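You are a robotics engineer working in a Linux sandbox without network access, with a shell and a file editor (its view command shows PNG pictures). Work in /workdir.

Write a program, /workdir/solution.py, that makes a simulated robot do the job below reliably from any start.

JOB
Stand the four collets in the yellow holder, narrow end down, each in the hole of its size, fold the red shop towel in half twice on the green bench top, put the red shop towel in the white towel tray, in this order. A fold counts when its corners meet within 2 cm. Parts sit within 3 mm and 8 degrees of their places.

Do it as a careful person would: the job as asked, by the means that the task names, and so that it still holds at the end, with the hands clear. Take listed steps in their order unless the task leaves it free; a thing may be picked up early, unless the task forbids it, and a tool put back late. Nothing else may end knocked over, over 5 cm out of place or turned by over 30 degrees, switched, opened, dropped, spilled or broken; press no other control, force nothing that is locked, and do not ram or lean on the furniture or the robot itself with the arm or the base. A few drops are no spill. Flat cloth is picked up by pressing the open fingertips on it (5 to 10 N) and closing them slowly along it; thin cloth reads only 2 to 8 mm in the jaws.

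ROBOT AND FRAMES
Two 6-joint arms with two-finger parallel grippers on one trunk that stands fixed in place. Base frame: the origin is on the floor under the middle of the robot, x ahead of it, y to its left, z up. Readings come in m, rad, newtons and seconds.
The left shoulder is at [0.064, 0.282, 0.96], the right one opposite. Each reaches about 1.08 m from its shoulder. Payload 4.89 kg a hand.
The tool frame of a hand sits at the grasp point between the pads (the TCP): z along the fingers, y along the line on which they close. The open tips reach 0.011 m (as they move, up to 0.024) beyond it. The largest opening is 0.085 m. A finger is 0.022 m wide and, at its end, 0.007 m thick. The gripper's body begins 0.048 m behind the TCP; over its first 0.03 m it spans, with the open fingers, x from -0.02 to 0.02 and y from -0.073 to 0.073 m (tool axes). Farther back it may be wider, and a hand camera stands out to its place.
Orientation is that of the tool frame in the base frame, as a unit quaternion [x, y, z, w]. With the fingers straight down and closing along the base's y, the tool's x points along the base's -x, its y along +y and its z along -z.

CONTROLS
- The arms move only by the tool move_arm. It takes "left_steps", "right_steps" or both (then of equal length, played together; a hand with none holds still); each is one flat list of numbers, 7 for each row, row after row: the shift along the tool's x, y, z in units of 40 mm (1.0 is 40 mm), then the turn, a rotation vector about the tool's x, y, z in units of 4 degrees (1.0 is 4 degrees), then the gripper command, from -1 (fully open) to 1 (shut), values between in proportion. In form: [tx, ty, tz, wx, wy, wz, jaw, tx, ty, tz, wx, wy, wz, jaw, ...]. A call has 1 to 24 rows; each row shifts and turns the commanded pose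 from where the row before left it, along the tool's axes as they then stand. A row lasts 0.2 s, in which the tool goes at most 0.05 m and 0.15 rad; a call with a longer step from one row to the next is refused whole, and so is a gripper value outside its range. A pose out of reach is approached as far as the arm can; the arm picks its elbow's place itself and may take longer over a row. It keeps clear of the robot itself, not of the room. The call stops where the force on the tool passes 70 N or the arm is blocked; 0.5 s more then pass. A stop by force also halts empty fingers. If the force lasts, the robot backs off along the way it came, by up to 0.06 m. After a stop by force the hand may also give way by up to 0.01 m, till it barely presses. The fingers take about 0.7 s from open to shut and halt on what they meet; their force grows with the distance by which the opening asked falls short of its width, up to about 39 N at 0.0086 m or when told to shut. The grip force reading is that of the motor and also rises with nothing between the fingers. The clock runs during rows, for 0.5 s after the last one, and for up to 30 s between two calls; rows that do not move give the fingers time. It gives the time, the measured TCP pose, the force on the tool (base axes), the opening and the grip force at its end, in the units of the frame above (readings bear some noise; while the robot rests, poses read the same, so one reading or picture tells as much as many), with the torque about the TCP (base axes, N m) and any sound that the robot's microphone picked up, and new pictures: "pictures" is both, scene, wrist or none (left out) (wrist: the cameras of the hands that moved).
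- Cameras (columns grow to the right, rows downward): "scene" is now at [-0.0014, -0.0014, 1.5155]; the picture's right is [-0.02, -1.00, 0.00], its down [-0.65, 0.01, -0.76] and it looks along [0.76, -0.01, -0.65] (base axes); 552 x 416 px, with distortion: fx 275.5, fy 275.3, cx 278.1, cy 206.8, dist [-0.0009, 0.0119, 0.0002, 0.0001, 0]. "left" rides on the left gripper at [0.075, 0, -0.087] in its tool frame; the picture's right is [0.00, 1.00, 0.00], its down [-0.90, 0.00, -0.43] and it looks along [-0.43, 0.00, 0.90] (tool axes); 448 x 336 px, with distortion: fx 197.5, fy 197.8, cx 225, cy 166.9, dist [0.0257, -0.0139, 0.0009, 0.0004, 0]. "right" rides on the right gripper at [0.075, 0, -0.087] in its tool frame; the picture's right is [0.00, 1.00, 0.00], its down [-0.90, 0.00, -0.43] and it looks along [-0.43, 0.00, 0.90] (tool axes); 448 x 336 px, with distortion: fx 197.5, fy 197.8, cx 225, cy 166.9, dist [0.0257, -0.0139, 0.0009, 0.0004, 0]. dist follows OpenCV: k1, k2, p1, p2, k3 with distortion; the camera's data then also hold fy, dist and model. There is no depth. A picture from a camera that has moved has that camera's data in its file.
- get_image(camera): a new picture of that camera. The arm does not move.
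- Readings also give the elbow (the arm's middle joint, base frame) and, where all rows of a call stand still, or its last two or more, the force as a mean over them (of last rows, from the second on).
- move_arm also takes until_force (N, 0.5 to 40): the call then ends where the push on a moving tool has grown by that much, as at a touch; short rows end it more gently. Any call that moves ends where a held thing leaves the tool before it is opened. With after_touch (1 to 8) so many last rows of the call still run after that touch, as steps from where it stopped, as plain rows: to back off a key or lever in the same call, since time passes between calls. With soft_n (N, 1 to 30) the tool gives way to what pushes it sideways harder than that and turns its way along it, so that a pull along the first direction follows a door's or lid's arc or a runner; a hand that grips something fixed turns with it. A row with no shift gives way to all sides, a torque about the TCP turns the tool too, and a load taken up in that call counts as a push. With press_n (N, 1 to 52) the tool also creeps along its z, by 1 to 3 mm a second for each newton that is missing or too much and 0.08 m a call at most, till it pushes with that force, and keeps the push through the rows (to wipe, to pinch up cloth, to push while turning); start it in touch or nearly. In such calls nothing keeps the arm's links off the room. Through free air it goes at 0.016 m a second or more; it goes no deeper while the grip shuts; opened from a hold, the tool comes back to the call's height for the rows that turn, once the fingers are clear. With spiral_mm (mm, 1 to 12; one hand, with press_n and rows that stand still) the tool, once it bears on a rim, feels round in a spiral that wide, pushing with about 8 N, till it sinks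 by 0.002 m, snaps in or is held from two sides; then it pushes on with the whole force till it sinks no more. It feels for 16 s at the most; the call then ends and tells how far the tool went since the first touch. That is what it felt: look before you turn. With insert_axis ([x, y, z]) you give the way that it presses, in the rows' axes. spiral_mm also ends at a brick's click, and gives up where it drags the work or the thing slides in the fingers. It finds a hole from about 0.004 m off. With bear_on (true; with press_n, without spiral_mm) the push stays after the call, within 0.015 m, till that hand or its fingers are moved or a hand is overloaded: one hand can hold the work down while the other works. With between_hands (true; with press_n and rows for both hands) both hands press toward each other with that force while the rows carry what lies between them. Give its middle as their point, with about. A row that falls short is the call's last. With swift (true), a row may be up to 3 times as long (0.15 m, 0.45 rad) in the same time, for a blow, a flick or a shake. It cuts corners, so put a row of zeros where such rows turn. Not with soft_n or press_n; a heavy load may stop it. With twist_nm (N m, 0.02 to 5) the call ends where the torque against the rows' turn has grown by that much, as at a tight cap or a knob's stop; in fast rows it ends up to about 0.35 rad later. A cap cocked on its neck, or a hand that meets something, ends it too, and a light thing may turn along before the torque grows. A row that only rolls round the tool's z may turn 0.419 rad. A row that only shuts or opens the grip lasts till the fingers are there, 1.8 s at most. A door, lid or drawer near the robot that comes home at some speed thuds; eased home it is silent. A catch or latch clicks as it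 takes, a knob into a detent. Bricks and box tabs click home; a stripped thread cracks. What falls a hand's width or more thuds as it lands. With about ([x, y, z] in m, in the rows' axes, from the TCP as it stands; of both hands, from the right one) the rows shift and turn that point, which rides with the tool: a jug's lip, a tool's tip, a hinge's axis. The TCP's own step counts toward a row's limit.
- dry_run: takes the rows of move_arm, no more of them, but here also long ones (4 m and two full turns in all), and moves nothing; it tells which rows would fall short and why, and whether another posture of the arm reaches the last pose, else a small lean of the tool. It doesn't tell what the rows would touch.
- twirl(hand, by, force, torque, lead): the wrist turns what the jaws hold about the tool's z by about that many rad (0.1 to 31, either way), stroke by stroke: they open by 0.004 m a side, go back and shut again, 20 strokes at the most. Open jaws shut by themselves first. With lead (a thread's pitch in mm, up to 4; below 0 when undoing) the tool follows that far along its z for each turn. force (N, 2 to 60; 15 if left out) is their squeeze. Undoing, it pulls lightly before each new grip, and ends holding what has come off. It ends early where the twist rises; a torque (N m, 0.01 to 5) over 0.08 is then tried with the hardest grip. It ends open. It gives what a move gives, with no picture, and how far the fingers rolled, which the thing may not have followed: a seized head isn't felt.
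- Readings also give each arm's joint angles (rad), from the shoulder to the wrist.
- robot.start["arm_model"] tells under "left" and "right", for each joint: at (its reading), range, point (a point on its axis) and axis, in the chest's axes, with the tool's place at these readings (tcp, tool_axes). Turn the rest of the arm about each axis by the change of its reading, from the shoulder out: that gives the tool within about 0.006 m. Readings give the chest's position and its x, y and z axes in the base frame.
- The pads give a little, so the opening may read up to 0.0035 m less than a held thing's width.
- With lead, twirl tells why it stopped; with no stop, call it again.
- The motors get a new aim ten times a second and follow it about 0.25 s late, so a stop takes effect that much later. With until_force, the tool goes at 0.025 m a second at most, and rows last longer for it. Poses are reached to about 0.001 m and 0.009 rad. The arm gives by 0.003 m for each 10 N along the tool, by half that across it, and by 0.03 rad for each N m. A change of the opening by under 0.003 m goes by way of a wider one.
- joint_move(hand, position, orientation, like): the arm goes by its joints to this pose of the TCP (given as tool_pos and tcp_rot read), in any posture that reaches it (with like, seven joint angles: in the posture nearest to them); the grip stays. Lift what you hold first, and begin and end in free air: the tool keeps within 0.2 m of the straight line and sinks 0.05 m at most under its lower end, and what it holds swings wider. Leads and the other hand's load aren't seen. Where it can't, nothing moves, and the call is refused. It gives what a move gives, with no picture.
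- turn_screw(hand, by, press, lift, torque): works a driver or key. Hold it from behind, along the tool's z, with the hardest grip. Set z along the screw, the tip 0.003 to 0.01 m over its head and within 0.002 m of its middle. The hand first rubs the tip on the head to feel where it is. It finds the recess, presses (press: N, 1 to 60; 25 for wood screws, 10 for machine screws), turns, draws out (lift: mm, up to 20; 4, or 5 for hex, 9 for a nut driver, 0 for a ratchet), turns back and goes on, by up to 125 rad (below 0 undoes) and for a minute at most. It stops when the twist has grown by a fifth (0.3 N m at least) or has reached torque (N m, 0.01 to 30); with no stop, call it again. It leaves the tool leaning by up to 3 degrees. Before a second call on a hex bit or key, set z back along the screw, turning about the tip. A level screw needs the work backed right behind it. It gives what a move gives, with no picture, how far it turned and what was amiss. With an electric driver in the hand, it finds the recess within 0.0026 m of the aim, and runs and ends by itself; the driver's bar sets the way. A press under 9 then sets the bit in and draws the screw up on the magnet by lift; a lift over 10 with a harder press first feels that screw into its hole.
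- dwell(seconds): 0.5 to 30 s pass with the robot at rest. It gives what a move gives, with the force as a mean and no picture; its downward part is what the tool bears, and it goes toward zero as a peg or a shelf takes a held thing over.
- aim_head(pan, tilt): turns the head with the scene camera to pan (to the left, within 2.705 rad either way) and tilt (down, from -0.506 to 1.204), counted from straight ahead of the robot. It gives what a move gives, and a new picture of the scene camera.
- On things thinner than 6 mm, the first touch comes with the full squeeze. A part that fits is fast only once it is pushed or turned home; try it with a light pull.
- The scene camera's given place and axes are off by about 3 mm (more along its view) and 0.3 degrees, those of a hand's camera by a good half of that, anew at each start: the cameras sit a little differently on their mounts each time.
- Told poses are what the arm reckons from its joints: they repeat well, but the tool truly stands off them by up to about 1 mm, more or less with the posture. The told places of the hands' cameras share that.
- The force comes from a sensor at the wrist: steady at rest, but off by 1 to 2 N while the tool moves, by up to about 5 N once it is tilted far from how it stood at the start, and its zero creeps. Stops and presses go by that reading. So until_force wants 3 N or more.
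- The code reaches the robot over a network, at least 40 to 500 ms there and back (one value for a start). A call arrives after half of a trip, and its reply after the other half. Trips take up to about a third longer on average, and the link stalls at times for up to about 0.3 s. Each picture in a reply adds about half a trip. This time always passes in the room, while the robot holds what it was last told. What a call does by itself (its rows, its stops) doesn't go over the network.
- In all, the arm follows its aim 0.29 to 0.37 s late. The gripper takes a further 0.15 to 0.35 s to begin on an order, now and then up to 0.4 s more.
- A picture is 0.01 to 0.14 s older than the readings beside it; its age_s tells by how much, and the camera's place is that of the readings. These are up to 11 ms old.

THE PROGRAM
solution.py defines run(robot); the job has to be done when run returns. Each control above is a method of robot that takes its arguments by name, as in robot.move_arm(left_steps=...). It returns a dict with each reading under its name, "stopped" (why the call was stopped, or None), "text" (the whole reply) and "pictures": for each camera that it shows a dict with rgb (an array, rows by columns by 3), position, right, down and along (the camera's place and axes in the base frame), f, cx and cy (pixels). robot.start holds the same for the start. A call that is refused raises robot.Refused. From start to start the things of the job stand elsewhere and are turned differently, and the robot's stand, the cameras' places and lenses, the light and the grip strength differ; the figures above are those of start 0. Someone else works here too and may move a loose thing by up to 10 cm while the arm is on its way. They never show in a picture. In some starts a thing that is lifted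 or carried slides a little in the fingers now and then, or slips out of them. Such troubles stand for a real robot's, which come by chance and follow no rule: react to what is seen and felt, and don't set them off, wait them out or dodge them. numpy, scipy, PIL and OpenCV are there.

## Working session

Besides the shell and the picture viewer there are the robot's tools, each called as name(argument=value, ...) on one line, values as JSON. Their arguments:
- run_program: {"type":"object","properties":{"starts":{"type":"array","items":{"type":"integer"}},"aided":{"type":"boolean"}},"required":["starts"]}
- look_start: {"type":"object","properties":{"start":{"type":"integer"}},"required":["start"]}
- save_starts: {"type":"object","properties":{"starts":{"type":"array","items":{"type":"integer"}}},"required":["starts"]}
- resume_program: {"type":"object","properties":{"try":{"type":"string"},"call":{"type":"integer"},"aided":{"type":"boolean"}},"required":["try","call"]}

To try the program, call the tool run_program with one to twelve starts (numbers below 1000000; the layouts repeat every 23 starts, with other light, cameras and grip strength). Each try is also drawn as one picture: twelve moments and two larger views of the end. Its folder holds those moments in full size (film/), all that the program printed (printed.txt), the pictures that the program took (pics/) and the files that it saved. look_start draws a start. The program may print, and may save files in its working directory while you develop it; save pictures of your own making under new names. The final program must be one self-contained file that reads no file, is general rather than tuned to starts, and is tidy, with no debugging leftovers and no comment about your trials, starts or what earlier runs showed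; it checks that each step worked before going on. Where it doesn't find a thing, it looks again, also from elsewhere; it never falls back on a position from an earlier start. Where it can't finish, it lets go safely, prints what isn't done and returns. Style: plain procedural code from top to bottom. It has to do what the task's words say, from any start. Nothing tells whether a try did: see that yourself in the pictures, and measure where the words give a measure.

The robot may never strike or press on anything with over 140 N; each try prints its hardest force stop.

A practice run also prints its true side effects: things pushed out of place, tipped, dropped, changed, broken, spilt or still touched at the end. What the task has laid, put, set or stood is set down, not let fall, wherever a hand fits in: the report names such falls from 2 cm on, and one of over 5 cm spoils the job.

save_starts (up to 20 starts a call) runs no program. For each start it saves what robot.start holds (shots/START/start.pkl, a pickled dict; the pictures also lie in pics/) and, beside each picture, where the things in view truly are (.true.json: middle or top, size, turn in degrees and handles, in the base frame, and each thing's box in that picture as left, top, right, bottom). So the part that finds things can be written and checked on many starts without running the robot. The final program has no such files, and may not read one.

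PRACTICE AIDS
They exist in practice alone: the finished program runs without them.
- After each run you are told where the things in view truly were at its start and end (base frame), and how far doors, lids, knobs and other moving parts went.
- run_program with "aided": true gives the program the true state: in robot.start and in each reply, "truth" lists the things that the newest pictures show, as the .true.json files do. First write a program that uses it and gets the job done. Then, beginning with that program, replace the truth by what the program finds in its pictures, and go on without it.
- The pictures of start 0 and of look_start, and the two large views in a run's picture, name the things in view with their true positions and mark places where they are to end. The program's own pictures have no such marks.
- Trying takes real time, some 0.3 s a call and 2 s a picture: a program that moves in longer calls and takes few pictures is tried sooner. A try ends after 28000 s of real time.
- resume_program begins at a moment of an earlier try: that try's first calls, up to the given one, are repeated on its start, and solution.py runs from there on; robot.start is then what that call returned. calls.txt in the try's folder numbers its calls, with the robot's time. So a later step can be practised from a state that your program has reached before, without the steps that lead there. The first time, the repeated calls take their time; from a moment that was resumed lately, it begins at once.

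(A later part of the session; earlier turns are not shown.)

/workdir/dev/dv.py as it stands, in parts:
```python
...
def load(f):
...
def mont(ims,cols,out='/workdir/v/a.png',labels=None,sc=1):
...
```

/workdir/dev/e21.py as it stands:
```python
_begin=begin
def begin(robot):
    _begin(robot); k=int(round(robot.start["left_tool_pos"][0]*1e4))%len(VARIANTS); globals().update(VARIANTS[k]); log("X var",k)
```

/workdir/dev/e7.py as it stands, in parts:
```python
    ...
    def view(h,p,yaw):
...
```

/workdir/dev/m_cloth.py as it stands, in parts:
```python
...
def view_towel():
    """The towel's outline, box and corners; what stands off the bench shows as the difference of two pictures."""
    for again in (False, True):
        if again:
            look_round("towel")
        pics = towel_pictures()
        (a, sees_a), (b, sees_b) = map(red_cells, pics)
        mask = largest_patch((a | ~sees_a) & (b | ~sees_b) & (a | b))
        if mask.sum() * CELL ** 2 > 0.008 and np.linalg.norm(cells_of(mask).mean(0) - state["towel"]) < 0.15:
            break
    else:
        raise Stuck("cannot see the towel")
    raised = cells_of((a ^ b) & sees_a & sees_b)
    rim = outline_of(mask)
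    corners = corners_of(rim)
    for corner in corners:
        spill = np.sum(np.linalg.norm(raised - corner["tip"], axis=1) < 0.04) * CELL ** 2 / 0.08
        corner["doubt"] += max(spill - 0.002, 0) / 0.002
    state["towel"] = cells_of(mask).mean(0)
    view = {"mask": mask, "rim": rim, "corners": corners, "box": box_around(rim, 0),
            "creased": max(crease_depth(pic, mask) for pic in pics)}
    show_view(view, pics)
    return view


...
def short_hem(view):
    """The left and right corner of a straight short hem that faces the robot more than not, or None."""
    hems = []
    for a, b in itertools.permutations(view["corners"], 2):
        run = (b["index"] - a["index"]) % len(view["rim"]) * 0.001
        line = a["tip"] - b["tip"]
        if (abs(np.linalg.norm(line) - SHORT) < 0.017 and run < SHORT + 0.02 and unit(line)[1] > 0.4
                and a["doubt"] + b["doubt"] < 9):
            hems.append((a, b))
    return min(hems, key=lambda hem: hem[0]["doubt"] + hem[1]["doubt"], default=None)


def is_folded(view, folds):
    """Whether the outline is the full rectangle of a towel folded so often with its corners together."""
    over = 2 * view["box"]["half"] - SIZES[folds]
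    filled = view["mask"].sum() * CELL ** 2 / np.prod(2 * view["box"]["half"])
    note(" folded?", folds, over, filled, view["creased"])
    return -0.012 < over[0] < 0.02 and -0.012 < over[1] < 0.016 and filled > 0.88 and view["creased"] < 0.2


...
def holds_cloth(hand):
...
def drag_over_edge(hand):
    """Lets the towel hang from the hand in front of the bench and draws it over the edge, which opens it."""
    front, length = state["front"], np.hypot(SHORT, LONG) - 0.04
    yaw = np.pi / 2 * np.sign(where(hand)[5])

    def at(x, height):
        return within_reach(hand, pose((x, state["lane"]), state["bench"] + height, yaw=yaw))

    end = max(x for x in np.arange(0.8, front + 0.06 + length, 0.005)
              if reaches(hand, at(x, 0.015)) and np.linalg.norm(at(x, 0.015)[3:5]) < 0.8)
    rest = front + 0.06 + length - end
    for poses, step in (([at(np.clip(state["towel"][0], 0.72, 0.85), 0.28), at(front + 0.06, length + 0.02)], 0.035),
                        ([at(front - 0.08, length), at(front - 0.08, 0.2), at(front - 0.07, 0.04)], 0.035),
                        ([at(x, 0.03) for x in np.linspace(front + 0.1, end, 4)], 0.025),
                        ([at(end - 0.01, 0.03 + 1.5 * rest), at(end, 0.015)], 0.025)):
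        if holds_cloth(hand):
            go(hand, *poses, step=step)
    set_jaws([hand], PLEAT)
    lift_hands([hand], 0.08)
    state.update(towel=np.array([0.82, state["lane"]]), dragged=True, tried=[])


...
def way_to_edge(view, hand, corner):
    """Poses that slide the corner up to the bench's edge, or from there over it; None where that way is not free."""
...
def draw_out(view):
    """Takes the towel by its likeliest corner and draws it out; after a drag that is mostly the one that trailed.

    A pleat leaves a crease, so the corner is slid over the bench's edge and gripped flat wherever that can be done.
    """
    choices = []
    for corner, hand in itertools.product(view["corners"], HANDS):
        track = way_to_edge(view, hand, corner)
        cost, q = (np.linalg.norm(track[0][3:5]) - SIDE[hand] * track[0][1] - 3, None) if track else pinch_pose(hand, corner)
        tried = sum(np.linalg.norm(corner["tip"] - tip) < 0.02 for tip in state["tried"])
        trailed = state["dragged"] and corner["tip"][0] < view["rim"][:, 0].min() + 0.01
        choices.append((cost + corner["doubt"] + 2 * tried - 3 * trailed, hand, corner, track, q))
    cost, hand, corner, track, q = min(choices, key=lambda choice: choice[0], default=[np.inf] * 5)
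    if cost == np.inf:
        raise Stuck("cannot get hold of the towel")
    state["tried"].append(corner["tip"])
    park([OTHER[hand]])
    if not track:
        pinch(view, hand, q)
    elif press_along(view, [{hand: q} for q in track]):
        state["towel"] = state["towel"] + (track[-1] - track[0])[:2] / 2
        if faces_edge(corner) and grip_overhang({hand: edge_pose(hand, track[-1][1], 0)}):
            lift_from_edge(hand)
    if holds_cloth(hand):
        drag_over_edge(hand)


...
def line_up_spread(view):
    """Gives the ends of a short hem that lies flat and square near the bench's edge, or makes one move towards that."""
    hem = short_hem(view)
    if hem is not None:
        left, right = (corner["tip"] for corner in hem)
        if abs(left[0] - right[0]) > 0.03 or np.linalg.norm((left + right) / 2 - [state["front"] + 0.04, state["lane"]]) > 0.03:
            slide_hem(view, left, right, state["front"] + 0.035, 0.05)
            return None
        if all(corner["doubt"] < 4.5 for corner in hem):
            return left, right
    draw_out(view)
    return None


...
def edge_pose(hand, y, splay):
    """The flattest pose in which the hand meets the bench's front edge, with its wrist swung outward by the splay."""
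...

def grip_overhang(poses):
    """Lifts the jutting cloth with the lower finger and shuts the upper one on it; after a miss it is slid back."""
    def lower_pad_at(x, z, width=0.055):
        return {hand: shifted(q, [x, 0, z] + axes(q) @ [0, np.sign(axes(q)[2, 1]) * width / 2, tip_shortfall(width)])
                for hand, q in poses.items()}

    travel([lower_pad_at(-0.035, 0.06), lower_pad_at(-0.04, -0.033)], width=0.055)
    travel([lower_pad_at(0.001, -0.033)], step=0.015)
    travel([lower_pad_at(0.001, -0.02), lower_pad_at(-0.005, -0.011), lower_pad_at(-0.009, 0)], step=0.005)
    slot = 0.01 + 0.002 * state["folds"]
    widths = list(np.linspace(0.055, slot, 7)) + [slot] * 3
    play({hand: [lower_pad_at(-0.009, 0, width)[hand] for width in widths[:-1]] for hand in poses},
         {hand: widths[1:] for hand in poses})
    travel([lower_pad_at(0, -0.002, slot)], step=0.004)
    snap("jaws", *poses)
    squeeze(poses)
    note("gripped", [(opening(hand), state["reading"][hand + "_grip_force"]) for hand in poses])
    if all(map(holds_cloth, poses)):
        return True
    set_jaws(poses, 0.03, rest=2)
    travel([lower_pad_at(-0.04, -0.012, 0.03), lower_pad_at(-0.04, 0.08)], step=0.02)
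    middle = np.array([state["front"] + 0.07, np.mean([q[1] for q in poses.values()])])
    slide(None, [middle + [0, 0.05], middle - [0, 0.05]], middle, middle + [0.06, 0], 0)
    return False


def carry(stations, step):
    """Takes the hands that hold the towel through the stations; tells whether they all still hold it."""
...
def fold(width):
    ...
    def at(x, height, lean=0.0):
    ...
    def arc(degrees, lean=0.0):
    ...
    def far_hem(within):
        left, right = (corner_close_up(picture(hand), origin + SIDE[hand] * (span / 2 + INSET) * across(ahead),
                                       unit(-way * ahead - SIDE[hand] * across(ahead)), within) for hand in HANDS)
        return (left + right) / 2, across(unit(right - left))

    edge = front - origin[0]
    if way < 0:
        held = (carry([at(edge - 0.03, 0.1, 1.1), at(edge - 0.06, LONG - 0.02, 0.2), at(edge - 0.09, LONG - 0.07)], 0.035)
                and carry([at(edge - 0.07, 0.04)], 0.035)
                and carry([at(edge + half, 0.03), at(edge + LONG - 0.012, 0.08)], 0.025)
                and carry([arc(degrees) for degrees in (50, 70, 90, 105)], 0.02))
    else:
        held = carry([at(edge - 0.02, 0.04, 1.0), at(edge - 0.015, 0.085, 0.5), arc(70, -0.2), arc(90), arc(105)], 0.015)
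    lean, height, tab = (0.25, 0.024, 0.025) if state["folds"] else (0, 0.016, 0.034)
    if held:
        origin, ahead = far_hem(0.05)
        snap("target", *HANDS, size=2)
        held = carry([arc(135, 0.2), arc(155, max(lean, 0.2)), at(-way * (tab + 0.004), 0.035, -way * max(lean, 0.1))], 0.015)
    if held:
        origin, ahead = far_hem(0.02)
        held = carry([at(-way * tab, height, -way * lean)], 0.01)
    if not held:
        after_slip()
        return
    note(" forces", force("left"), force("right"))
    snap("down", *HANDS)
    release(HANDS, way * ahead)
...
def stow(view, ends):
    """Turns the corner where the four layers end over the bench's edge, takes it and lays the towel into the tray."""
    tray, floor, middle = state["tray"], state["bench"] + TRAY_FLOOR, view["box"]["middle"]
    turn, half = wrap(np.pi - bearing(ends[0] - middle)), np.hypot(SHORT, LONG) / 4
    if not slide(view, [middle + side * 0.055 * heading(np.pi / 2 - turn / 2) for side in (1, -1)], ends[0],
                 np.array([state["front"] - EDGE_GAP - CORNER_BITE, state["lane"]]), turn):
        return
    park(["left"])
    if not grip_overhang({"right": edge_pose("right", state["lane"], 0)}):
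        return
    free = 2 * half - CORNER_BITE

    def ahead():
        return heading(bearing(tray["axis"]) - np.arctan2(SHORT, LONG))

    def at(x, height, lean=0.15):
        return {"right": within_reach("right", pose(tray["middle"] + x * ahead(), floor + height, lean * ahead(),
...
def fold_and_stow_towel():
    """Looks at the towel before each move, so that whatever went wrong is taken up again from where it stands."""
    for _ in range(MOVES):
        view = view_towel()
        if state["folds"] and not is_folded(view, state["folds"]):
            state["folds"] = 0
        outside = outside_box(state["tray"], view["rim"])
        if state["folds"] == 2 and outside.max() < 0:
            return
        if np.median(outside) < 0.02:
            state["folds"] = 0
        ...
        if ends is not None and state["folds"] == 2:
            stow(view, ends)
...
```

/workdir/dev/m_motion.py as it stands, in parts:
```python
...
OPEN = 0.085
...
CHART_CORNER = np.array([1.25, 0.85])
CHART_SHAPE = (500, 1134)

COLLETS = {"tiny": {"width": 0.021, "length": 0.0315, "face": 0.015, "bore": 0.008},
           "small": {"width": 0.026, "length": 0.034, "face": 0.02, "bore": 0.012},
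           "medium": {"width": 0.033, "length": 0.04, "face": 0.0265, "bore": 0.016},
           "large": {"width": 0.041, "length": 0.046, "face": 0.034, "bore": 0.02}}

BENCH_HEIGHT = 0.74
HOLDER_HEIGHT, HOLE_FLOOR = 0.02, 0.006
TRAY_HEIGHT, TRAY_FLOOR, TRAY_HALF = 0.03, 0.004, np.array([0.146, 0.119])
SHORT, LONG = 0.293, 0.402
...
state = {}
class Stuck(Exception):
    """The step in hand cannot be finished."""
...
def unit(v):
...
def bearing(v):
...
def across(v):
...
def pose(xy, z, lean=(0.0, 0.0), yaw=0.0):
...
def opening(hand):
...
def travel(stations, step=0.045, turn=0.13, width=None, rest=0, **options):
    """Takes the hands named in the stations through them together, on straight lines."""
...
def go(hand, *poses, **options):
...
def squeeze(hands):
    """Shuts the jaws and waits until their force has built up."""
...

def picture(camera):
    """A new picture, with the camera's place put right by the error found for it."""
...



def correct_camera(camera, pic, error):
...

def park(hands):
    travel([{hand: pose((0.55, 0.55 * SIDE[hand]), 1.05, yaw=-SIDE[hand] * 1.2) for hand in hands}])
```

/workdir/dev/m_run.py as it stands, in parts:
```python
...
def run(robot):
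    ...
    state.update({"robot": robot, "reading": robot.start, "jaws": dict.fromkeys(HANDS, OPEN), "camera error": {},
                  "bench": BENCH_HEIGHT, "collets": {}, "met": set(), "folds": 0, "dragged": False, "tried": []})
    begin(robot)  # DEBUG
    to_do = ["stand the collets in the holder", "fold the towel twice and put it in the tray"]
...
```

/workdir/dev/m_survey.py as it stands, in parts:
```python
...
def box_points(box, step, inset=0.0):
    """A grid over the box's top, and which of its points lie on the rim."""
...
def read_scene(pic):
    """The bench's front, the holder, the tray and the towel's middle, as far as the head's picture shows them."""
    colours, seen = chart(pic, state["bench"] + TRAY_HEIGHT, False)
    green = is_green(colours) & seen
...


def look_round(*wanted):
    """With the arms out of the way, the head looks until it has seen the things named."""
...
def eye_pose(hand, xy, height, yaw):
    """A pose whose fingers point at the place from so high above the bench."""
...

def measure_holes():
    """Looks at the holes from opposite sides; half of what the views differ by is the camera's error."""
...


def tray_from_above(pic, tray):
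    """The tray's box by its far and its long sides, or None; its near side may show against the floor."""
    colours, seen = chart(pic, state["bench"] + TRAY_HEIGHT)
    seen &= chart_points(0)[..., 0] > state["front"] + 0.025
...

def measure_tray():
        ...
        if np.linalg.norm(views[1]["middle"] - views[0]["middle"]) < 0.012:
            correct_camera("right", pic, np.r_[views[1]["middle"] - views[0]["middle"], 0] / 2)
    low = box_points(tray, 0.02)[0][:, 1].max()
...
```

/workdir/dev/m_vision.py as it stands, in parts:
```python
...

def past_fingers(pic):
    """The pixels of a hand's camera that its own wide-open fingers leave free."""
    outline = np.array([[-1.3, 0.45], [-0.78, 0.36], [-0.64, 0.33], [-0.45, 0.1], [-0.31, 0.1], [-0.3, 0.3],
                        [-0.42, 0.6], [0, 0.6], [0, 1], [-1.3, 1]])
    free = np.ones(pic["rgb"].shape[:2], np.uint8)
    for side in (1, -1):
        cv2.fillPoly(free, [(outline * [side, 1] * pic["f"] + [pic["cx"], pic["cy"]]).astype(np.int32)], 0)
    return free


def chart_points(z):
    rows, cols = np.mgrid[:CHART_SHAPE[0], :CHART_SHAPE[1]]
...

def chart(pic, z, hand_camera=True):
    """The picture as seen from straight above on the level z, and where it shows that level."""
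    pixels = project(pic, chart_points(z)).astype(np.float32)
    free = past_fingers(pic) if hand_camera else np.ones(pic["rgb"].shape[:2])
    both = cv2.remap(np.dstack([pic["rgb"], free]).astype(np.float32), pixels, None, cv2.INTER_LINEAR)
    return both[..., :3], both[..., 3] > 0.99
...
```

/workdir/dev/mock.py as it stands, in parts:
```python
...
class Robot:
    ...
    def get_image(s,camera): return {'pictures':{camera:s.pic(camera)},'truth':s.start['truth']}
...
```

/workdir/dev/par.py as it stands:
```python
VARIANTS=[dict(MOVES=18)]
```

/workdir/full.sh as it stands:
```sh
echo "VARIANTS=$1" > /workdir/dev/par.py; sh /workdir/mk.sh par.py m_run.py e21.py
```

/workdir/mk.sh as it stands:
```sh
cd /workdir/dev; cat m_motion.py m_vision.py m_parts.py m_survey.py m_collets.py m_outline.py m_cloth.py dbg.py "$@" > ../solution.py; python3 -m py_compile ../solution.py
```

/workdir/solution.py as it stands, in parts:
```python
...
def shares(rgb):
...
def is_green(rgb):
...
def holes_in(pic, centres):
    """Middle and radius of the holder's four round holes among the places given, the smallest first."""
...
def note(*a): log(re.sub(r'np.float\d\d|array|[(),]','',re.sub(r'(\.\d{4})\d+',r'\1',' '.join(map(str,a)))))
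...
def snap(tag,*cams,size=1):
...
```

```bash
cd /workdir && python3 - <<'P'
p='/workdir/dev/m_survey.py'; s=open(p).read()
a=s.index('def measure_holes'); b=s.index('def tray_from_above')
s=s[:a]+'''def agreeing_holes(pics, views):
    """The error of the camera's place, in its own axes, that brings the views of the holes together, and those holes."""
    moves = []
    for pic, holes in zip(pics, views):
        sights, own = holes - pic["position"], np.array([pic["right"], pic["down"], pic["along"]]).T
        moves.append([own - np.outer(sight / sight[2], own[2]) for sight in sights])
    moves = np.array(moves)
    error = np.linalg.lstsq((moves - moves.mean(0)).reshape(-1, 3), (views - views.mean(0)).ravel(), rcond=None)[0]
    note("camera", error, (views - moves @ error).std(0).max(), (views - moves @ error).mean(0)[:, :2].ravel())
    return error, (views - moves @ error).mean(0)


def measure_holes():
    """Looks at the holes from four places, which also tells the left camera's error."""
    holder = state["holder"]
    centres, _ = box_points(holder, 0.0015, 0.01)
    for height in (0.065, 0.08, 0.1):
        pics = []
        for side, end in ((-1, -1), (-1, 1), (1, 1), (1, -1)):
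            go("left", eye_pose("left", holder["middle"] + 0.035 * end * holder["axis"], HOLDER_HEIGHT + height,
                                bearing(holder["axis"]) + side * np.pi / 2), width=OPEN, rest=1)
            pics.append(picture("left"))
        views = [holes_in(pic, centres) for pic in pics]
        if all(view is not None for view in views) and np.ptp(views, axis=0).max() < 0.015:
            state["camera error"]["left"], holes = agreeing_holes(pics, np.array(views)[..., :3])
            state["holes"] = dict(zip(COLLETS, holes))
            line = (holes[-1] - holes[0])[:2]
            holder.update(middle=holes[0, :2] + line / 2, axis=unit(line) * np.sign(line @ holder["axis"]))
            return
    raise Stuck("cannot see the holder's four holes")


'''+s[b:]
s=s.replace('''            correct_camera("right", pic, np.r_[views[1]["middle"] - views[0]["middle"], 0] / 2)''','''            state["camera error"]["right"] = camera_axes(pic) @ np.r_[views[1]["middle"] - views[0]["middle"], 0] / 2''')
s=s.replace('np.array([pic["right"], pic["down"], pic["along"]]).T','camera_axes(pic).T')
open(p,'w').write(s)
p='/workdir/dev/m_motion.py'; s=open(p).read()
a=s.index('def picture('); b=s.index('def park(')
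s=s[:a]+'''def camera_axes(pic):
    return np.array([pic["right"], pic["down"], pic["along"]])


def picture(camera):
    """A new picture, with the camera's place put right by the error found for it."""
    pic = dict(state["robot"].get_image(camera=camera)["pictures"][camera])
    pic["position"] = np.array(pic["position"]) - state["camera error"].get(camera, np.zeros(3)) @ camera_axes(pic)
    return pic


'''+s[b:]
open(p,'w').write(s)

p='/workdir/dev/m_cloth.py'; s=open(p).read()
s=s.replace('''        held = carry([arc(135, 0.2), arc(155, max(lean, 0.2)), at(-way * (tab + 0.004), 0.035, -way * max(lean, 0.1))], 0.015)
''','''        held = carry([at(-way * (tab + SLOPE * (above - height)), above, -way * max(lean, 0.2))
                      for above in (0.57 * half, 0.035)], 0.015)
''')
s=s.replace("(0.25, 0.024, 0.025) if state[\"folds\"] else (0, 0.016, 0.034)","F2 if state[\"folds\"] else F1")
s=s.replace('''        return (left + right) / 2, across(unit(right - left))''','''        return (left + right) / 2 + 0.002 * across(ahead), across(unit(right - left))''')
s=s.replace('''def grip_overhang(poses):''','''def grip_overhang(poses, scoop=0.0):''')
s=s.replace('''    snap("jaws", *poses)
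    squeeze(poses)''','''    if scoop:
        poses = {hand: pose(q, q[2], (np.pi / 2 - scoop) * unit(q[3:5]), q[5]) for hand, q in poses.items()}
        travel([lower_pad_at(-0.002, 0.001, slot)], turn=0.08)
    snap("jaws", *poses)
    squeeze(poses)''')
s=s.replace('''grip_overhang({"right": edge_pose("right", state["lane"], 0)})''','''grip_overhang({"right": edge_pose("right", state["lane"], 0)}, SCOOP)''')
s=s.replace('''        track = way_to_edge(view, hand, corner)
''','''        track = None if state["layered"] else way_to_edge(view, hand, corner)
''')
s=s.replace('''    if holds_cloth(hand):
        drag_over_edge(hand)


def slide(''','''    if holds_cloth(hand):
        state["layered"] = track is not None and opening(hand) > 0.0022
        drag_over_edge(hand)


def slide(''')
s=s.replace('''        if state["folds"] and not is_folded(view, state["folds"]):
            state["folds"] = 0''','''        if state["folds"] and not is_folded(view, state["folds"]):
            state.update(folds=0, layered=True)''')
s=s.replace('''    look_round("towel")
    state["folds"] = 0''','''    look_round("towel")
    state.update(layered=state["folds"] > 0, folds=0)''')
s=s.replace("abs(np.linalg.norm(line) - SHORT) < 0.017 and run < SHORT + 0.02","abs(np.linalg.norm(line) - SHORT) < 0.03 and run < SHORT + 0.03")
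s=s.replace('''        if all(corner["doubt"] < 4.5 for corner in hem):''','''        if all(corner["doubt"] < 4.5 for corner in hem) and abs(np.linalg.norm(left - right) - SHORT) < 0.017:''')
s=s.replace('''-0.012 < over[0] < 0.02 and -0.012 < over[1] < 0.016 and filled > 0.88 and view["creased"] < 0.2''','''-0.005 < over[0] < 0.02 and -0.005 < over[1] < 0.016 and filled > 0.88 and view["creased"] < 0.15''')
open(p,'w').write(s)
for p in ('/workdir/dev/m_run.py',):
    s=open(p).read(); s=s.replace('''"folds": 0, "dragged": False, "tried": []})''','''"folds": 0, "dragged": False,
                  "layered": False, "tried": []})'''); open(p,'w').write(s)
P
sh full.sh '[dict()]'; python3 - <<'P'
import sys; sys.path[:0]=['/workdir','/workdir/dev']
from dv import *
import solution as S
ims=[]
for s in (24,33,28):
    fs=sorted(glob.glob(f'/workdir/runs/043_start{s}/pics/*.png'))
    L=[f for f in fs if 'left' in f][-3]; k=fs.index(L)
    for f in fs[k:k+2]:
        p=load(f); rgb=p['rgb']; g=S.is_green(rgb); ims+=[rgb,(g*255).astype(np.uint8)]
        r,gg,b=S.shares(rgb); print(f[-13:],np.percentile((gg-r)[g],[5,20,50,80,95]))
mont(ims,4,sc=0.6)
P
```

```text
/287_left.png [0.052 0.08  0.091 0.101 0.107]
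288_right.png [0.062 0.093 0.104 0.114 0.123]
/312_left.png [0.057 0.078 0.105 0.12  0.127]
313_right.png [0.12  0.147 0.158 0.169 0.178]
/283_left.png [0.047 0.063 0.072 0.082 0.088]
284_right.png [0.059 0.065 0.073 0.083 0.091]
```

View /workdir/v/a.png

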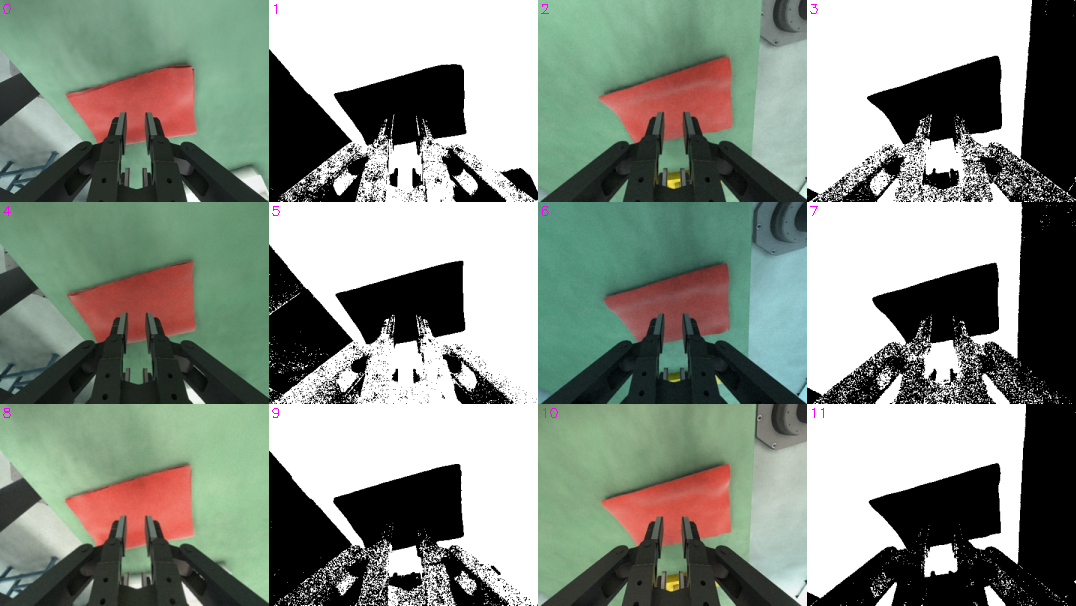

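```bash
cd /workdir && python3 - <<'P'
p='/workdir/dev/m_vision.py'; s=open(p).read()
a=s.index('def past_fingers'); b=s.index('def chart_points')
s=s[:a]+'''def past_fingers(pic):
    """The pixels that the fingers leave free in the picture of a hand's camera; all pixels in the head's."""
    free = np.ones(pic["rgb"].shape[:2], np.uint8)
    if "opening" in pic:
        outline = FINGER_SHUT + (FINGER_OPEN - FINGER_SHUT) * pic["opening"] / OPEN
        for side in (1, -1):
            cv2.fillPoly(free, [(outline * [side, 1] * pic["f"] + [pic["cx"], pic["cy"]]).astype(np.int32)], 0)
    return free


'''+s[b:]
s=s.replace("def chart(pic, z, hand_camera=True):","def chart(pic, z):").replace('''    free = past_fingers(pic) if hand_camera else np.ones(pic["rgb"].shape[:2])
    both = cv2.remap(np.dstack([pic["rgb"], free])''','''    both = cv2.remap(np.dstack([pic["rgb"], past_fingers(pic)])''')
open(p,'w').write(s)
p='/workdir/dev/m_survey.py'; s=open(p).read()
s=s.replace('state["bench"] + TRAY_HEIGHT, False)','state["bench"] + TRAY_HEIGHT)'); open(p,'w').write(s)
p='/workdir/dev/m_motion.py'; s=open(p).read()
s=s.replace('''CHART_SHAPE = (500, 1134)
''','''CHART_SHAPE = (500, 1134)

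# One finger's outline in the picture of its hand's camera, in focal lengths from the middle.
FINGER_OPEN = np.array([[-1.3, 0.45], [-0.78, 0.36], [-0.64, 0.33], [-0.45, 0.1], [-0.31, 0.1], [-0.3, 0.3],
                        [-0.42, 0.6], [0, 0.6], [0, 1], [-1.3, 1]])
FINGER_SHUT = np.array([[-1.3, 1], [-0.5, 0.5], [-0.3, 0.42], [-0.15, 0.03], [0.04, 0.03], [0.04, 0.3],
                        [0.04, 0.6], [0, 0.6], [0, 1], [-1.3, 1]])
''').replace('''["pictures"][camera])
''','''["pictures"][camera], opening=opening(camera))
''')
open(p,'w').write(s)
P
sh full.sh '[dict()]'; cat > dev/t4.py <<'P'
import sys; sys.path[:0]=['/workdir','/workdir/dev']
from dv import *
import solution as S
ims=[]
for s in (24,33):
    fs=sorted(glob.glob(f'/workdir/runs/043_start{s}/pics/*.png'))
    L=[f for f in fs if 'left' in f]; k=fs.index(L[-2])
    for f,o in zip([L[-3]]+fs[k:k+2],(0.02,0.085,0.004)):
        p=load(f); p['opening']=o; rgb=p['rgb']; g=S.is_green(rgb); fr=S.past_fingers(p); ims+=[(rgb+(1-fr[...,None])*np.array([0,0,90])).clip(0,255).astype(np.uint8),(g*255*fr).astype(np.uint8)]
        r,gg,b=S.shares(rgb); print(f[-13:],np.percentile((gg-r)[g&(fr>0)],[5,20,50,80,95]))
mont(ims,6,sc=0.6)
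P
python3 dev/t4.py
```

```text
/287_left.png [0.08  0.086 0.094 0.102 0.107]
/308_left.png [0.084 0.09  0.096 0.108 0.115]
309_right.png [0.074 0.098 0.11  0.119 0.127]
/312_left.png [0.094 0.1   0.109 0.121 0.128]
/333_left.png [0.07  0.104 0.115 0.126 0.133]
334_right.png [0.133 0.143 0.152 0.164 0.176]
```

View /workdir/v/a.png

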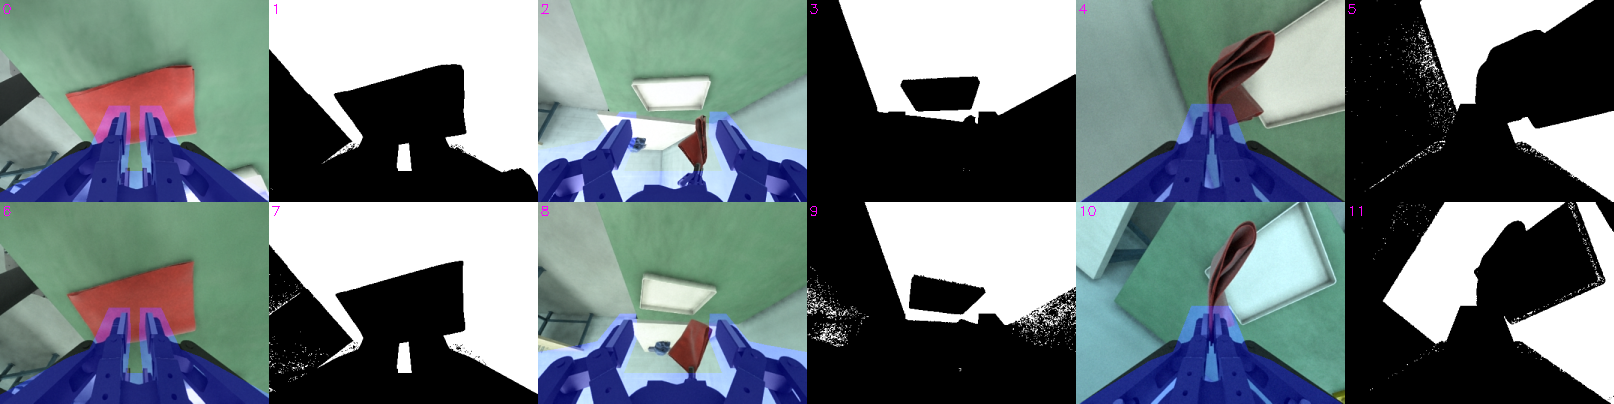

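```bash
cd /workdir && sed -i 's/FINGER_SHUT = np.array(\[\[-1.3, 1\], \[-0.5, 0.5\], \[-0.3, 0.42\]/FINGER_SHUT = np.array([[-1.3, 0.9], [-0.5, 0.4], [-0.3, 0.36]/' dev/m_motion.py && sh full.sh '[dict(MOVES=20,SLOPE=0.9,F1=(0,0.016,0.029),F2=(0.25,0.024,0.025),SCOOP=0.6),dict(MOVES=20,SLOPE=0.9,F1=(0.3,0.016,0.027),F2=(0.25,0.024,0.025),SCOOP=0.9)]'
```

```text
(no output)
```

run_program(starts=[23,25,27,29,32,35,36,37], aided=true)

```text
start 23: the program ran to its end; ended at 532 s after 296 calls; force stops 0; side effects: none; picture: runs/044_start23/film.png
truly, at the start (base frame, m): large collet middle [0.672, 0.079, 0.763], turned 126.0 degrees; medium collet middle [0.766, 0.313, 0.76], turned 34.0 degrees; small collet middle [0.831, 0.218, 0.757], turned -157.0 degrees; tiny collet middle [0.978, 0.296, 0.756], turned 134.0 degrees; red shop towel middle [0.849, -0.184, 0.755], its own corners [[0.825, -0.226, 0.741], [0.932, -0.284, 0.773], [0.964, -0.197, 0.741], [0.773, -0.032, 0.741]], 32% lying open; green bench top top [0.97, -0.15, 0.74], turned -90.0 degrees; white towel tray top [0.87, -0.479, 0.744], turned -59.0 degrees
truly, at the end (base frame, m): large collet middle [0.875, 0.151, 0.769], turned 66.0 degrees; medium collet middle [0.82, 0.151, 0.766], turned -26.0 degrees; small collet middle [0.769, 0.151, 0.763], turned -171.0 degrees; tiny collet middle [0.722, 0.151, 0.762], turned 74.0 degrees; red shop towel middle [0.861, -0.484, 0.751], its own corners [[0.747, -0.459, 0.748], [0.744, -0.461, 0.747], [0.745, -0.462, 0.745], [0.75, -0.462, 0.754]], 26% lying open; green bench top top [0.97, -0.15, 0.74], turned -90.0 degrees; white towel tray top [0.87, -0.479, 0.744], turned -59.0 degrees
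Done: the collets stand in the holder and the folded towel lies in the tray.

start 25: the program ran to its end; ended at 582 s after 281 calls; force stops 0; side effects: none; picture: runs/044_start25/film.png
truly, at the start (base frame, m): large collet middle [0.735, 0.329, 0.763], turned 173.0 degrees; medium collet middle [0.792, 0.28, 0.76], turned 0.0 degrees; small collet middle [0.981, 0.243, 0.757], turned 69.0 degrees; tiny collet middle [0.68, 0.241, 0.756], turned 36.0 degrees; red shop towel middle [0.838, -0.085, 0.759], its own corners [[0.827, -0.133, 0.741], [0.937, -0.163, 0.776], [0.943, -0.059, 0.741], [0.713, 0.004, 0.741]], 29% lying open; green bench top top [0.97, -0.1, 0.74], turned -90.0 degrees; white towel tray top [0.914, -0.459, 0.744], turned -72.0 degrees
truly, at the end (base frame, m): large collet middle [0.876, 0.2, 0.769], turned 127.0 degrees; medium collet middle [0.82, 0.199, 0.766], turned 60.0 degrees; small collet middle [0.768, 0.199, 0.763], turned 115.0 degrees; tiny collet middle [0.722, 0.2, 0.762], turned 21.0 degrees; red shop towel middle [0.913, -0.463, 0.748], its own corners [[0.8, -0.421, 0.751], [0.799, -0.421, 0.747], [0.8, -0.421, 0.745], [0.8, -0.426, 0.752]], 27% lying open; green bench top top [0.97, -0.1, 0.74], turned -90.0 degrees; white towel tray top [0.914, -0.459, 0.744], turned -72.0 degrees
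Done: the collets stand in the holder and the folded towel lies in the tray.

start 27: the program ran to its end; ended at 504 s after 267 calls; force stops 0; side effects: none; picture: runs/044_start27/film.png
truly, at the start (base frame, m): large collet middle [0.953, 0.338, 0.763], turned 123.0 degrees; medium collet middle [0.664, 0.223, 0.76], turned 88.0 degrees; small collet middle [0.686, 0.345, 0.757], turned -26.0 degrees; tiny collet middle [0.783, 0.458, 0.756], turned -26.0 degrees; red shop towel middle [0.886, 0.016, 0.758], its own corners [[0.871, -0.033, 0.741], [1.0, -0.046, 0.776], [0.964, 0.003, 0.741], [0.779, 0.11, 0.741]], 29% lying open; white towel tray top [0.869, -0.45, 0.744], turned -85.0 degrees
truly, at the end (base frame, m): large collet middle [0.876, 0.252, 0.769], turned 78.0 degrees; medium collet middle [0.82, 0.252, 0.766], turned 13.0 degrees; small collet middle [0.768, 0.251, 0.763], turned -116.0 degrees; tiny collet middle [0.722, 0.25, 0.762], turned 44.0 degrees; red shop towel middle [0.865, -0.449, 0.748], its own corners [[0.762, -0.389, 0.75], [0.761, -0.385, 0.745], [0.761, -0.389, 0.747], [0.764, -0.385, 0.749]], 26% lying open; green bench top top [0.97, -0.05, 0.74], turned -90.0 degrees; white towel tray top [0.869, -0.45, 0.744], turned -85.0 degrees
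Done: the collets stand in the holder and the folded towel lies in the tray.

start 29: the program ran to its end; ended at 594 s after 327 calls; force stops 0; side effects: none; picture: runs/044_start29/film.png
truly, at the start (base frame, m): large collet middle [0.862, 0.478, 0.763], turned 27.0 degrees; medium collet middle [1.032, 0.371, 0.76], turned -126.0 degrees; small collet middle [0.884, 0.402, 0.757], turned -5.0 degrees; tiny collet middle [0.652, 0.474, 0.756], turned 75.0 degrees; red shop towel middle [0.865, 0.14, 0.757], its own corners [[0.844, 0.086, 0.741], [0.946, 0.037, 0.776], [0.953, 0.147, 0.741], [0.765, 0.281, 0.741]], 30% lying open; green bench top top [0.97, 0.05, 0.74], turned -90.0 degrees; white towel tray top [0.812, -0.343, 0.744], turned -85.0 degrees; white towel tray middle [0.812, -0.343, 0.755], turned -85.0 degrees
truly, at the end (base frame, m): large collet middle [0.875, 0.351, 0.769], turned 27.0 degrees; medium collet middle [0.821, 0.35, 0.766], turned -157.0 degrees; small collet middle [0.767, 0.35, 0.763], turned -5.0 degrees; tiny collet middle [0.721, 0.351, 0.762], turned 76.0 degrees; red shop towel middle [0.802, -0.344, 0.75], its own corners [[0.712, -0.273, 0.749], [0.711, -0.271, 0.747], [0.712, -0.271, 0.745], [0.709, -0.278, 0.752]], 25% lying open; green bench top top [0.97, 0.05, 0.74], turned -90.0 degrees; white towel tray top [0.812, -0.343, 0.744], turned -85.0 degrees
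Done: the collets stand in the holder and the folded towel lies in the tray.

start 32: the program ran to its end; ended at 606 s after 329 calls; force stops 0; side effects: none; picture: runs/044_start32/film.png
truly, at the start (base frame, m): large collet middle [0.827, 0.424, 0.763], turned 132.0 degrees; medium collet middle [0.733, 0.582, 0.76], turned -113.0 degrees; small collet middle [0.661, 0.385, 0.757], turned 69.0 degrees; tiny collet middle [0.981, 0.372, 0.756], turned 125.0 degrees; red shop towel middle [0.878, 0.044, 0.757], its own corners [[0.86, -0.007, 0.741], [0.94, -0.068, 0.753], [0.976, 0.08, 0.741], [0.827, 0.178, 0.741]], 33% lying open; green bench top top [0.97, 0.05, 0.74], turned -90.0 degrees; white towel tray top [0.851, -0.362, 0.744], turned -84.0 degrees
truly, at the end (base frame, m): large collet middle [0.875, 0.35, 0.769], turned -167.0 degrees; medium collet middle [0.819, 0.349, 0.766], turned -52.0 degrees; small collet middle [0.767, 0.35, 0.763], turned 30.0 degrees; tiny collet middle [0.722, 0.35, 0.762], turned 65.0 degrees; red shop towel middle [0.843, -0.361, 0.75], its own corners [[0.743, -0.295, 0.749], [0.751, -0.294, 0.747], [0.745, -0.295, 0.745], [0.744, -0.302, 0.755]], 25% lying open; green bench top top [0.97, 0.05, 0.74], turned -90.0 degrees; white towel tray top [0.851, -0.362, 0.744], turned -84.0 degrees
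Done: the collets stand in the holder and the folded towel lies in the tray.

start 35: the program ran to its end; ended at 630 s after 303 calls; force stops 0; side effects: none; picture: runs/044_start35/film.png
truly, at the start (base frame, m): large collet middle [0.751, 0.486, 0.763], turned -48.0 degrees; medium collet middle [0.882, 0.31, 0.76], turned -160.0 degrees; small collet middle [0.829, 0.375, 0.757], turned -20.0 degrees; tiny collet middle [0.848, 0.181, 0.756], turned -123.0 degrees; red shop towel middle [0.869, 0.034, 0.758], its own corners [[0.85, -0.016, 0.741], [0.944, -0.085, 0.775], [0.957, 0.022, 0.741], [0.748, 0.162, 0.741]], 27% lying open; green bench top top [0.97, -0.05, 0.74], turned -90.0 degrees; white towel tray top [0.938, -0.407, 0.744], turned -108.0 degrees
truly, at the end (base frame, m): large collet middle [0.875, 0.25, 0.769], turned -48.0 degrees; medium collet middle [0.82, 0.251, 0.766], turned -116.0 degrees; small collet middle [0.767, 0.25, 0.763], turned -19.0 degrees; tiny collet middle [0.722, 0.249, 0.762], turned -33.0 degrees; red shop towel middle [0.932, -0.408, 0.75], its own corners [[0.864, -0.307, 0.749], [0.875, -0.312, 0.747], [0.867, -0.306, 0.745], [0.867, -0.32, 0.76]], 26% lying open; green bench top top [0.97, -0.05, 0.74], turned -90.0 degrees; white towel tray top [0.938, -0.407, 0.744], turned -108.0 degrees
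Done: the collets stand in the holder and the folded towel lies in the tray.

start 36: the program ran to its end; ended at 516 s after 280 calls; force stops 0; side effects: none; picture: runs/044_start36/film.png
truly, at the start (base frame, m): large collet middle [0.932, 0.243, 0.763], turned -145.0 degrees; medium collet middle [0.801, 0.274, 0.76], turned -90.0 degrees; small collet middle [0.796, 0.355, 0.757], turned -126.0 degrees; tiny collet middle [0.711, 0.323, 0.756], turned 5.0 degrees; red shop towel middle [0.952, -0.097, 0.758], its own corners [[0.932, -0.147, 0.741], [1.036, -0.187, 0.776], [1.064, -0.088, 0.741], [0.845, 0.009, 0.741]], 31% lying open; green bench top top [0.97, -0.1, 0.74], turned -90.0 degrees; white towel tray top [0.819, -0.473, 0.744], turned -117.0 degrees
truly, at the end (base frame, m): large collet middle [0.875, 0.201, 0.769], turned -175.0 degrees; medium collet middle [0.82, 0.201, 0.766], turned -90.0 degrees; small collet middle [0.768, 0.2, 0.763], turned -80.0 degrees; tiny collet middle [0.723, 0.201, 0.762], turned 72.0 degrees; red shop towel middle [0.816, -0.473, 0.748], its own corners [[0.763, -0.365, 0.752], [0.77, -0.36, 0.745], [0.769, -0.363, 0.747], [0.767, -0.363, 0.749]], 27% lying open; green bench top top [0.97, -0.1, 0.74], turned -90.0 degrees; white towel tray top [0.819, -0.473, 0.744], turned -117.0 degrees; white towel tray middle [0.819, -0.473, 0.755], turned -117.0 degrees
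Done: the collets stand in the holder and the folded towel lies in the tray.

start 37: the program ran to its end; ended at 532 s after 290 calls; force stops 0; side effects: none; picture: runs/044_start37/film.png
truly, at the start (base frame, m): large collet middle [0.679, 0.346, 0.763], turned -150.0 degrees; medium collet middle [0.937, 0.265, 0.76], turned 172.0 degrees; small collet middle [0.834, 0.304, 0.757], turned -104.0 degrees; tiny collet middle [0.715, 0.288, 0.756], turned 104.0 degrees; red shop towel middle [0.888, -0.071, 0.759], its own corners [[0.896, -0.114, 0.741], [1.009, -0.1, 0.777], [0.927, -0.091, 0.772], [0.777, 0.02, 0.741]], 23% lying open; green bench top top [0.97, -0.1, 0.74], turned -90.0 degrees; white towel tray top [0.881, -0.411, 0.744], turned -80.0 degrees; white towel tray middle [0.881, -0.411, 0.755], turned -80.0 degrees
truly, at the end (base frame, m): large collet middle [0.875, 0.201, 0.769], turned -150.0 degrees; medium collet middle [0.82, 0.201, 0.766], turned 98.0 degrees; small collet middle [0.768, 0.201, 0.763], turned -150.0 degrees; tiny collet middle [0.722, 0.201, 0.762], turned 45.0 degrees; red shop towel middle [0.88, -0.411, 0.748], its own corners [[0.774, -0.354, 0.749], [0.776, -0.352, 0.746], [0.771, -0.354, 0.745], [0.771, -0.358, 0.753]], 26% lying open; green bench top top [0.97, -0.1, 0.74], turned -90.0 degrees; white towel tray top [0.881, -0.411, 0.744], turned -80.0 degrees
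Done: the collets stand in the holder and the folded towel lies in the tray.
```

```bash
cd /workdir && cat > D.sh <<'P'
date; sh /workdir/S.sh "$@" | python3 -c "
import sys,re
for l in sys.stdin:
    l=re.sub(r' \[-?\d+ -?\d+ [\d. ]+\]|@\d+| (jaws|down|hang|half|free)\([\d,]+\)|\([\d,]+\)| X var','',l)
    print(re.sub(r'(V\d\d )+(V\d\d)',r'\2',l).strip()[:420])"
python3 /workdir/dev/lay.py "$@"
P
sh D.sh 044; python3 dev/ferr.py 044 | head -9; grep -h camera runs/044*/log.txt | sed 's/\b0\././g;s/  */ /g'
```

```text
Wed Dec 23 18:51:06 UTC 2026
044_start23 0 V10 follow [0.001 0.001] 0.0 3802.0 V11 DONE t 526
044_start25 0 V09 follow [-0.002 0.003] 5.5511e-17 4577.0 V10 DONE t 575
044_start27 0 V09 follow [-0.002 -0. ] 0.0 5996.0 V10 DONE t 497
044_start29 1 V13 follow [-0. 0.001] 0.0 5053.0 V14 DONE t 589
044_start32 1 !!90:slip right small  V10 follow [ 0.001 -0.001] 0.0 6202.0 V11 DONE t 600
044_start35 0 V10 follow [-0.003 0.004] 0.0 4766.0 V11 DONE t 623
044_start36 0 !!70:slip V09 follow [-0.001 0.001] 0.0 6485.0 V10 DONE t 510
044_start37 0 V10 follow [ 0. -0.002] 0.0 6432.0 V11 DONE t 526
v0  23 f1   1,2    -8,5   |f2   1,2     2,0     2,-2  |jaws   0,1     1,-1    0,-2  |tray   1,0     2,-3   -2,-4  z [ 5  7  8 14] max 10
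v0  25 f1  -1,3    -3,0   |f2   0,4     7,4     6,4   |jaws   0,3     5,1     2,2   |tray   0,1     0,0    -5,2   z [ 5  7 11 12] max 9
v0  27 f1  -3,1    -5,-2  |f2  -3,1     9,-1    9,-1  |jaws  -3,1     6,-1    2,1   |tray  -4,0     0,-3   -4,-1  z [ 5  7  9 10] max 6
v1  29 f1   2,3    -2,-4  |f2   2,3     2,1     1,4   |jaws   0,2    -1,1    -3,3   |tray   0,1    -2,0    -7,3   z [ 5  7  9 12] max 10
v1  32 f1   0,-1   -5,1   |f2   1,-2    4,3     3,3   |jaws   1,-2    1,3    -4,0   |tray   1,-6    0,2    -7,2   z [ 5  7  9 15] max 13
v0  35 f1  -3,-9   -4,0   |f2  -1,-10   2,2    -1,0   |jaws   0,-7    0,4   -10,-9  |tray  -3,-10  -2,2   -13,-5  z [ 5  7  9 20] max 21
v0  36 f1  -3,1    -6,1   |f2  -2,0     2,1     5,1   |jaws  -2,2     0,2    -2,4   |tray  -3,-1   -4,1    -8,4   z [ 5  7  9 12] max 11
v0  37 f1   2,-4   -7,-1  |f2   1,-4    4,-1    5,1   |jaws   3,-3    4,0     3,2   |tray   1,-5    0,-3   -4,1   z [ 5  6  9 13] max 10
mean     -1,0    -5,0   |      0,-1    4,1     4,1   |      0,0     2,1    -2,0   |     -1,-2   -1,0    -6,0  
std       2,4     2,2   |      2,4     2,2     3,2   |      2,3     2,2     4,4   |      2,4     2,2     3,3  
v0 23  jawsx 584,585 y 145,-142 | low moved -1,-1,3,-1 z 1,1 | down 29,-3,26,9 | free -2,1,-5,8 z 3,2
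v0 25  jawsx 580,585 y 143,-144 | low moved 0,1,0,0 z 1,1 | down 30,-4,31,5 | free -3,-1,0,3 z 3,3
v0 27  jawsx 584,586 y 138,-142 | low moved -1,0,-4,1 z 1,1 | down 30,-7,32,7 | free -1,-3,2,5 z 2,11
v0 35  jawsx 588,586 y 132,-147 | low moved 0,1,-2,0 z 1,1 | down 31,-11,30,4 | free 9,-3,0,4 z 4,3
v0 36  jawsx 583,585 y 139,-143 | low moved -2,0,-4,0 z 1,1 | down 30,-4,30,6 | free -1,-3,-1,6 z 2,3
v0 37  jawsx 586,583 y 145,-144 | low moved 0,0,-2,-1 z 1,1 | down 29,-1,31,10 | free 4,2,1,7 z 2,3
v1 29  jawsx 580,588 y 140,-147 | low moved 0,0,0,0 z 4,1 | down 19,-4,22,2 | free -3,2,4,2 z 2,3
v1 32  jawsx 588,588 y 145,-144 | low moved 0,0,0,0 z 1,1 | down 20,-1,20,7 | free 1,0,-1,5 z 3,3

42 camera [ . -.003 .009] .0001 [.722 .15 .769 .15 .82 .15 .877 .15 ]
48 camera [-.001 -.001 .002] .0002 [.723 .2 .769 .2 .821 .2 .877 .2 ]
45 camera [-.001 -.002 .003] .0002 [.722 .251 .769 .251 .82 .251 .877 .251]
42 camera [-.001 . .003] .0002 [.721 .351 .767 .351 .819 .351 .875 .351]
43 camera [-. .001 .004] .0002 [.722 .35 .768 .35 .82 .35 .877 .35 ]
50 camera [-.001 -.002 .001] .0002 [.722 .25 .768 .25 .82 .25 .876 .25 ]
45 camera [-.001 -.001 .002] .0002 [.722 .201 .768 .201 .82 .201 .876 .201]
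43 camera [-.001 -.002 . ] .0001 [.723 .2 .768 .201 .82 .201 .876 .201]
```

```bash
cd /workdir && grep -h 'T jaws' runs/044_start{35,32,27,36}/log.txt | awk 'NR%3==0||1' | grep -E ' d [0-9]{1,2} [0-9]{1,2} [0-9]{1,2} ' | cut -c1-100; grep VIEW runs/044_start35/log.txt | tail -4 | cut -c1-130; python3 - <<'P'
import cv2,numpy as np,glob
rows=[]
for d in ['044_start35','044_start32','044_start27','043_start32','043_start26']:
    im=cv2.imread(f'/workdir/runs/{d}/crops.png'); t=[im[r:r+180,c:c+240] for r in range(0,im.shape[0],180) for c in range(0,1920,240)]
    t=[x for x in t if x.any()]; rows.append(np.hstack([t[-9],t[-7],t[-5],t[-2],t[-1]]))
cv2.imwrite('/workdir/v/a.png',np.vstack(rows))
P
```

```text
555    T jaws 576,-9,24 585,-3,17 579,-7,19 592,-10,25 d 16 7 13 15 6 13
540    T jaws 583,-2,34 587,1,27 586,-1,27 588,-4,37 d 6 2 9 11 8 11
433    T jaws 577,-15,26 579,-16,18 580,-19,19 576,-11,23 d 5 3 8 10 9 8
446    T jaws 577,-64,26 579,-60,18 579,-63,19 577,-61,23 d 4 3 9 5 7 5
478 VIEW 08 call 235 area 0.26 [217. 150.] 842,97,5 839,85,3 840,95,1 839,95,14 d 10 10 13 13 5 15
498 VIEW 09 call 246 area 0.26 [215. 150.] 734,115,5 741,105,3 735,113,1 734,112,14 d 9 10 12 13 5 15
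518 VIEW 10 call 257 area 0.26 [217. 148.] 655,63,5 667,61,3 658,62,1 657,60,14 d 10 9 12 13 5 15
614 VIEW 11 call 297 area 0.26 [212. 151.] 864,-307,9 875,-312,7 867,-306,5 867,-320,20 d 17 10 12 21 5 17
```

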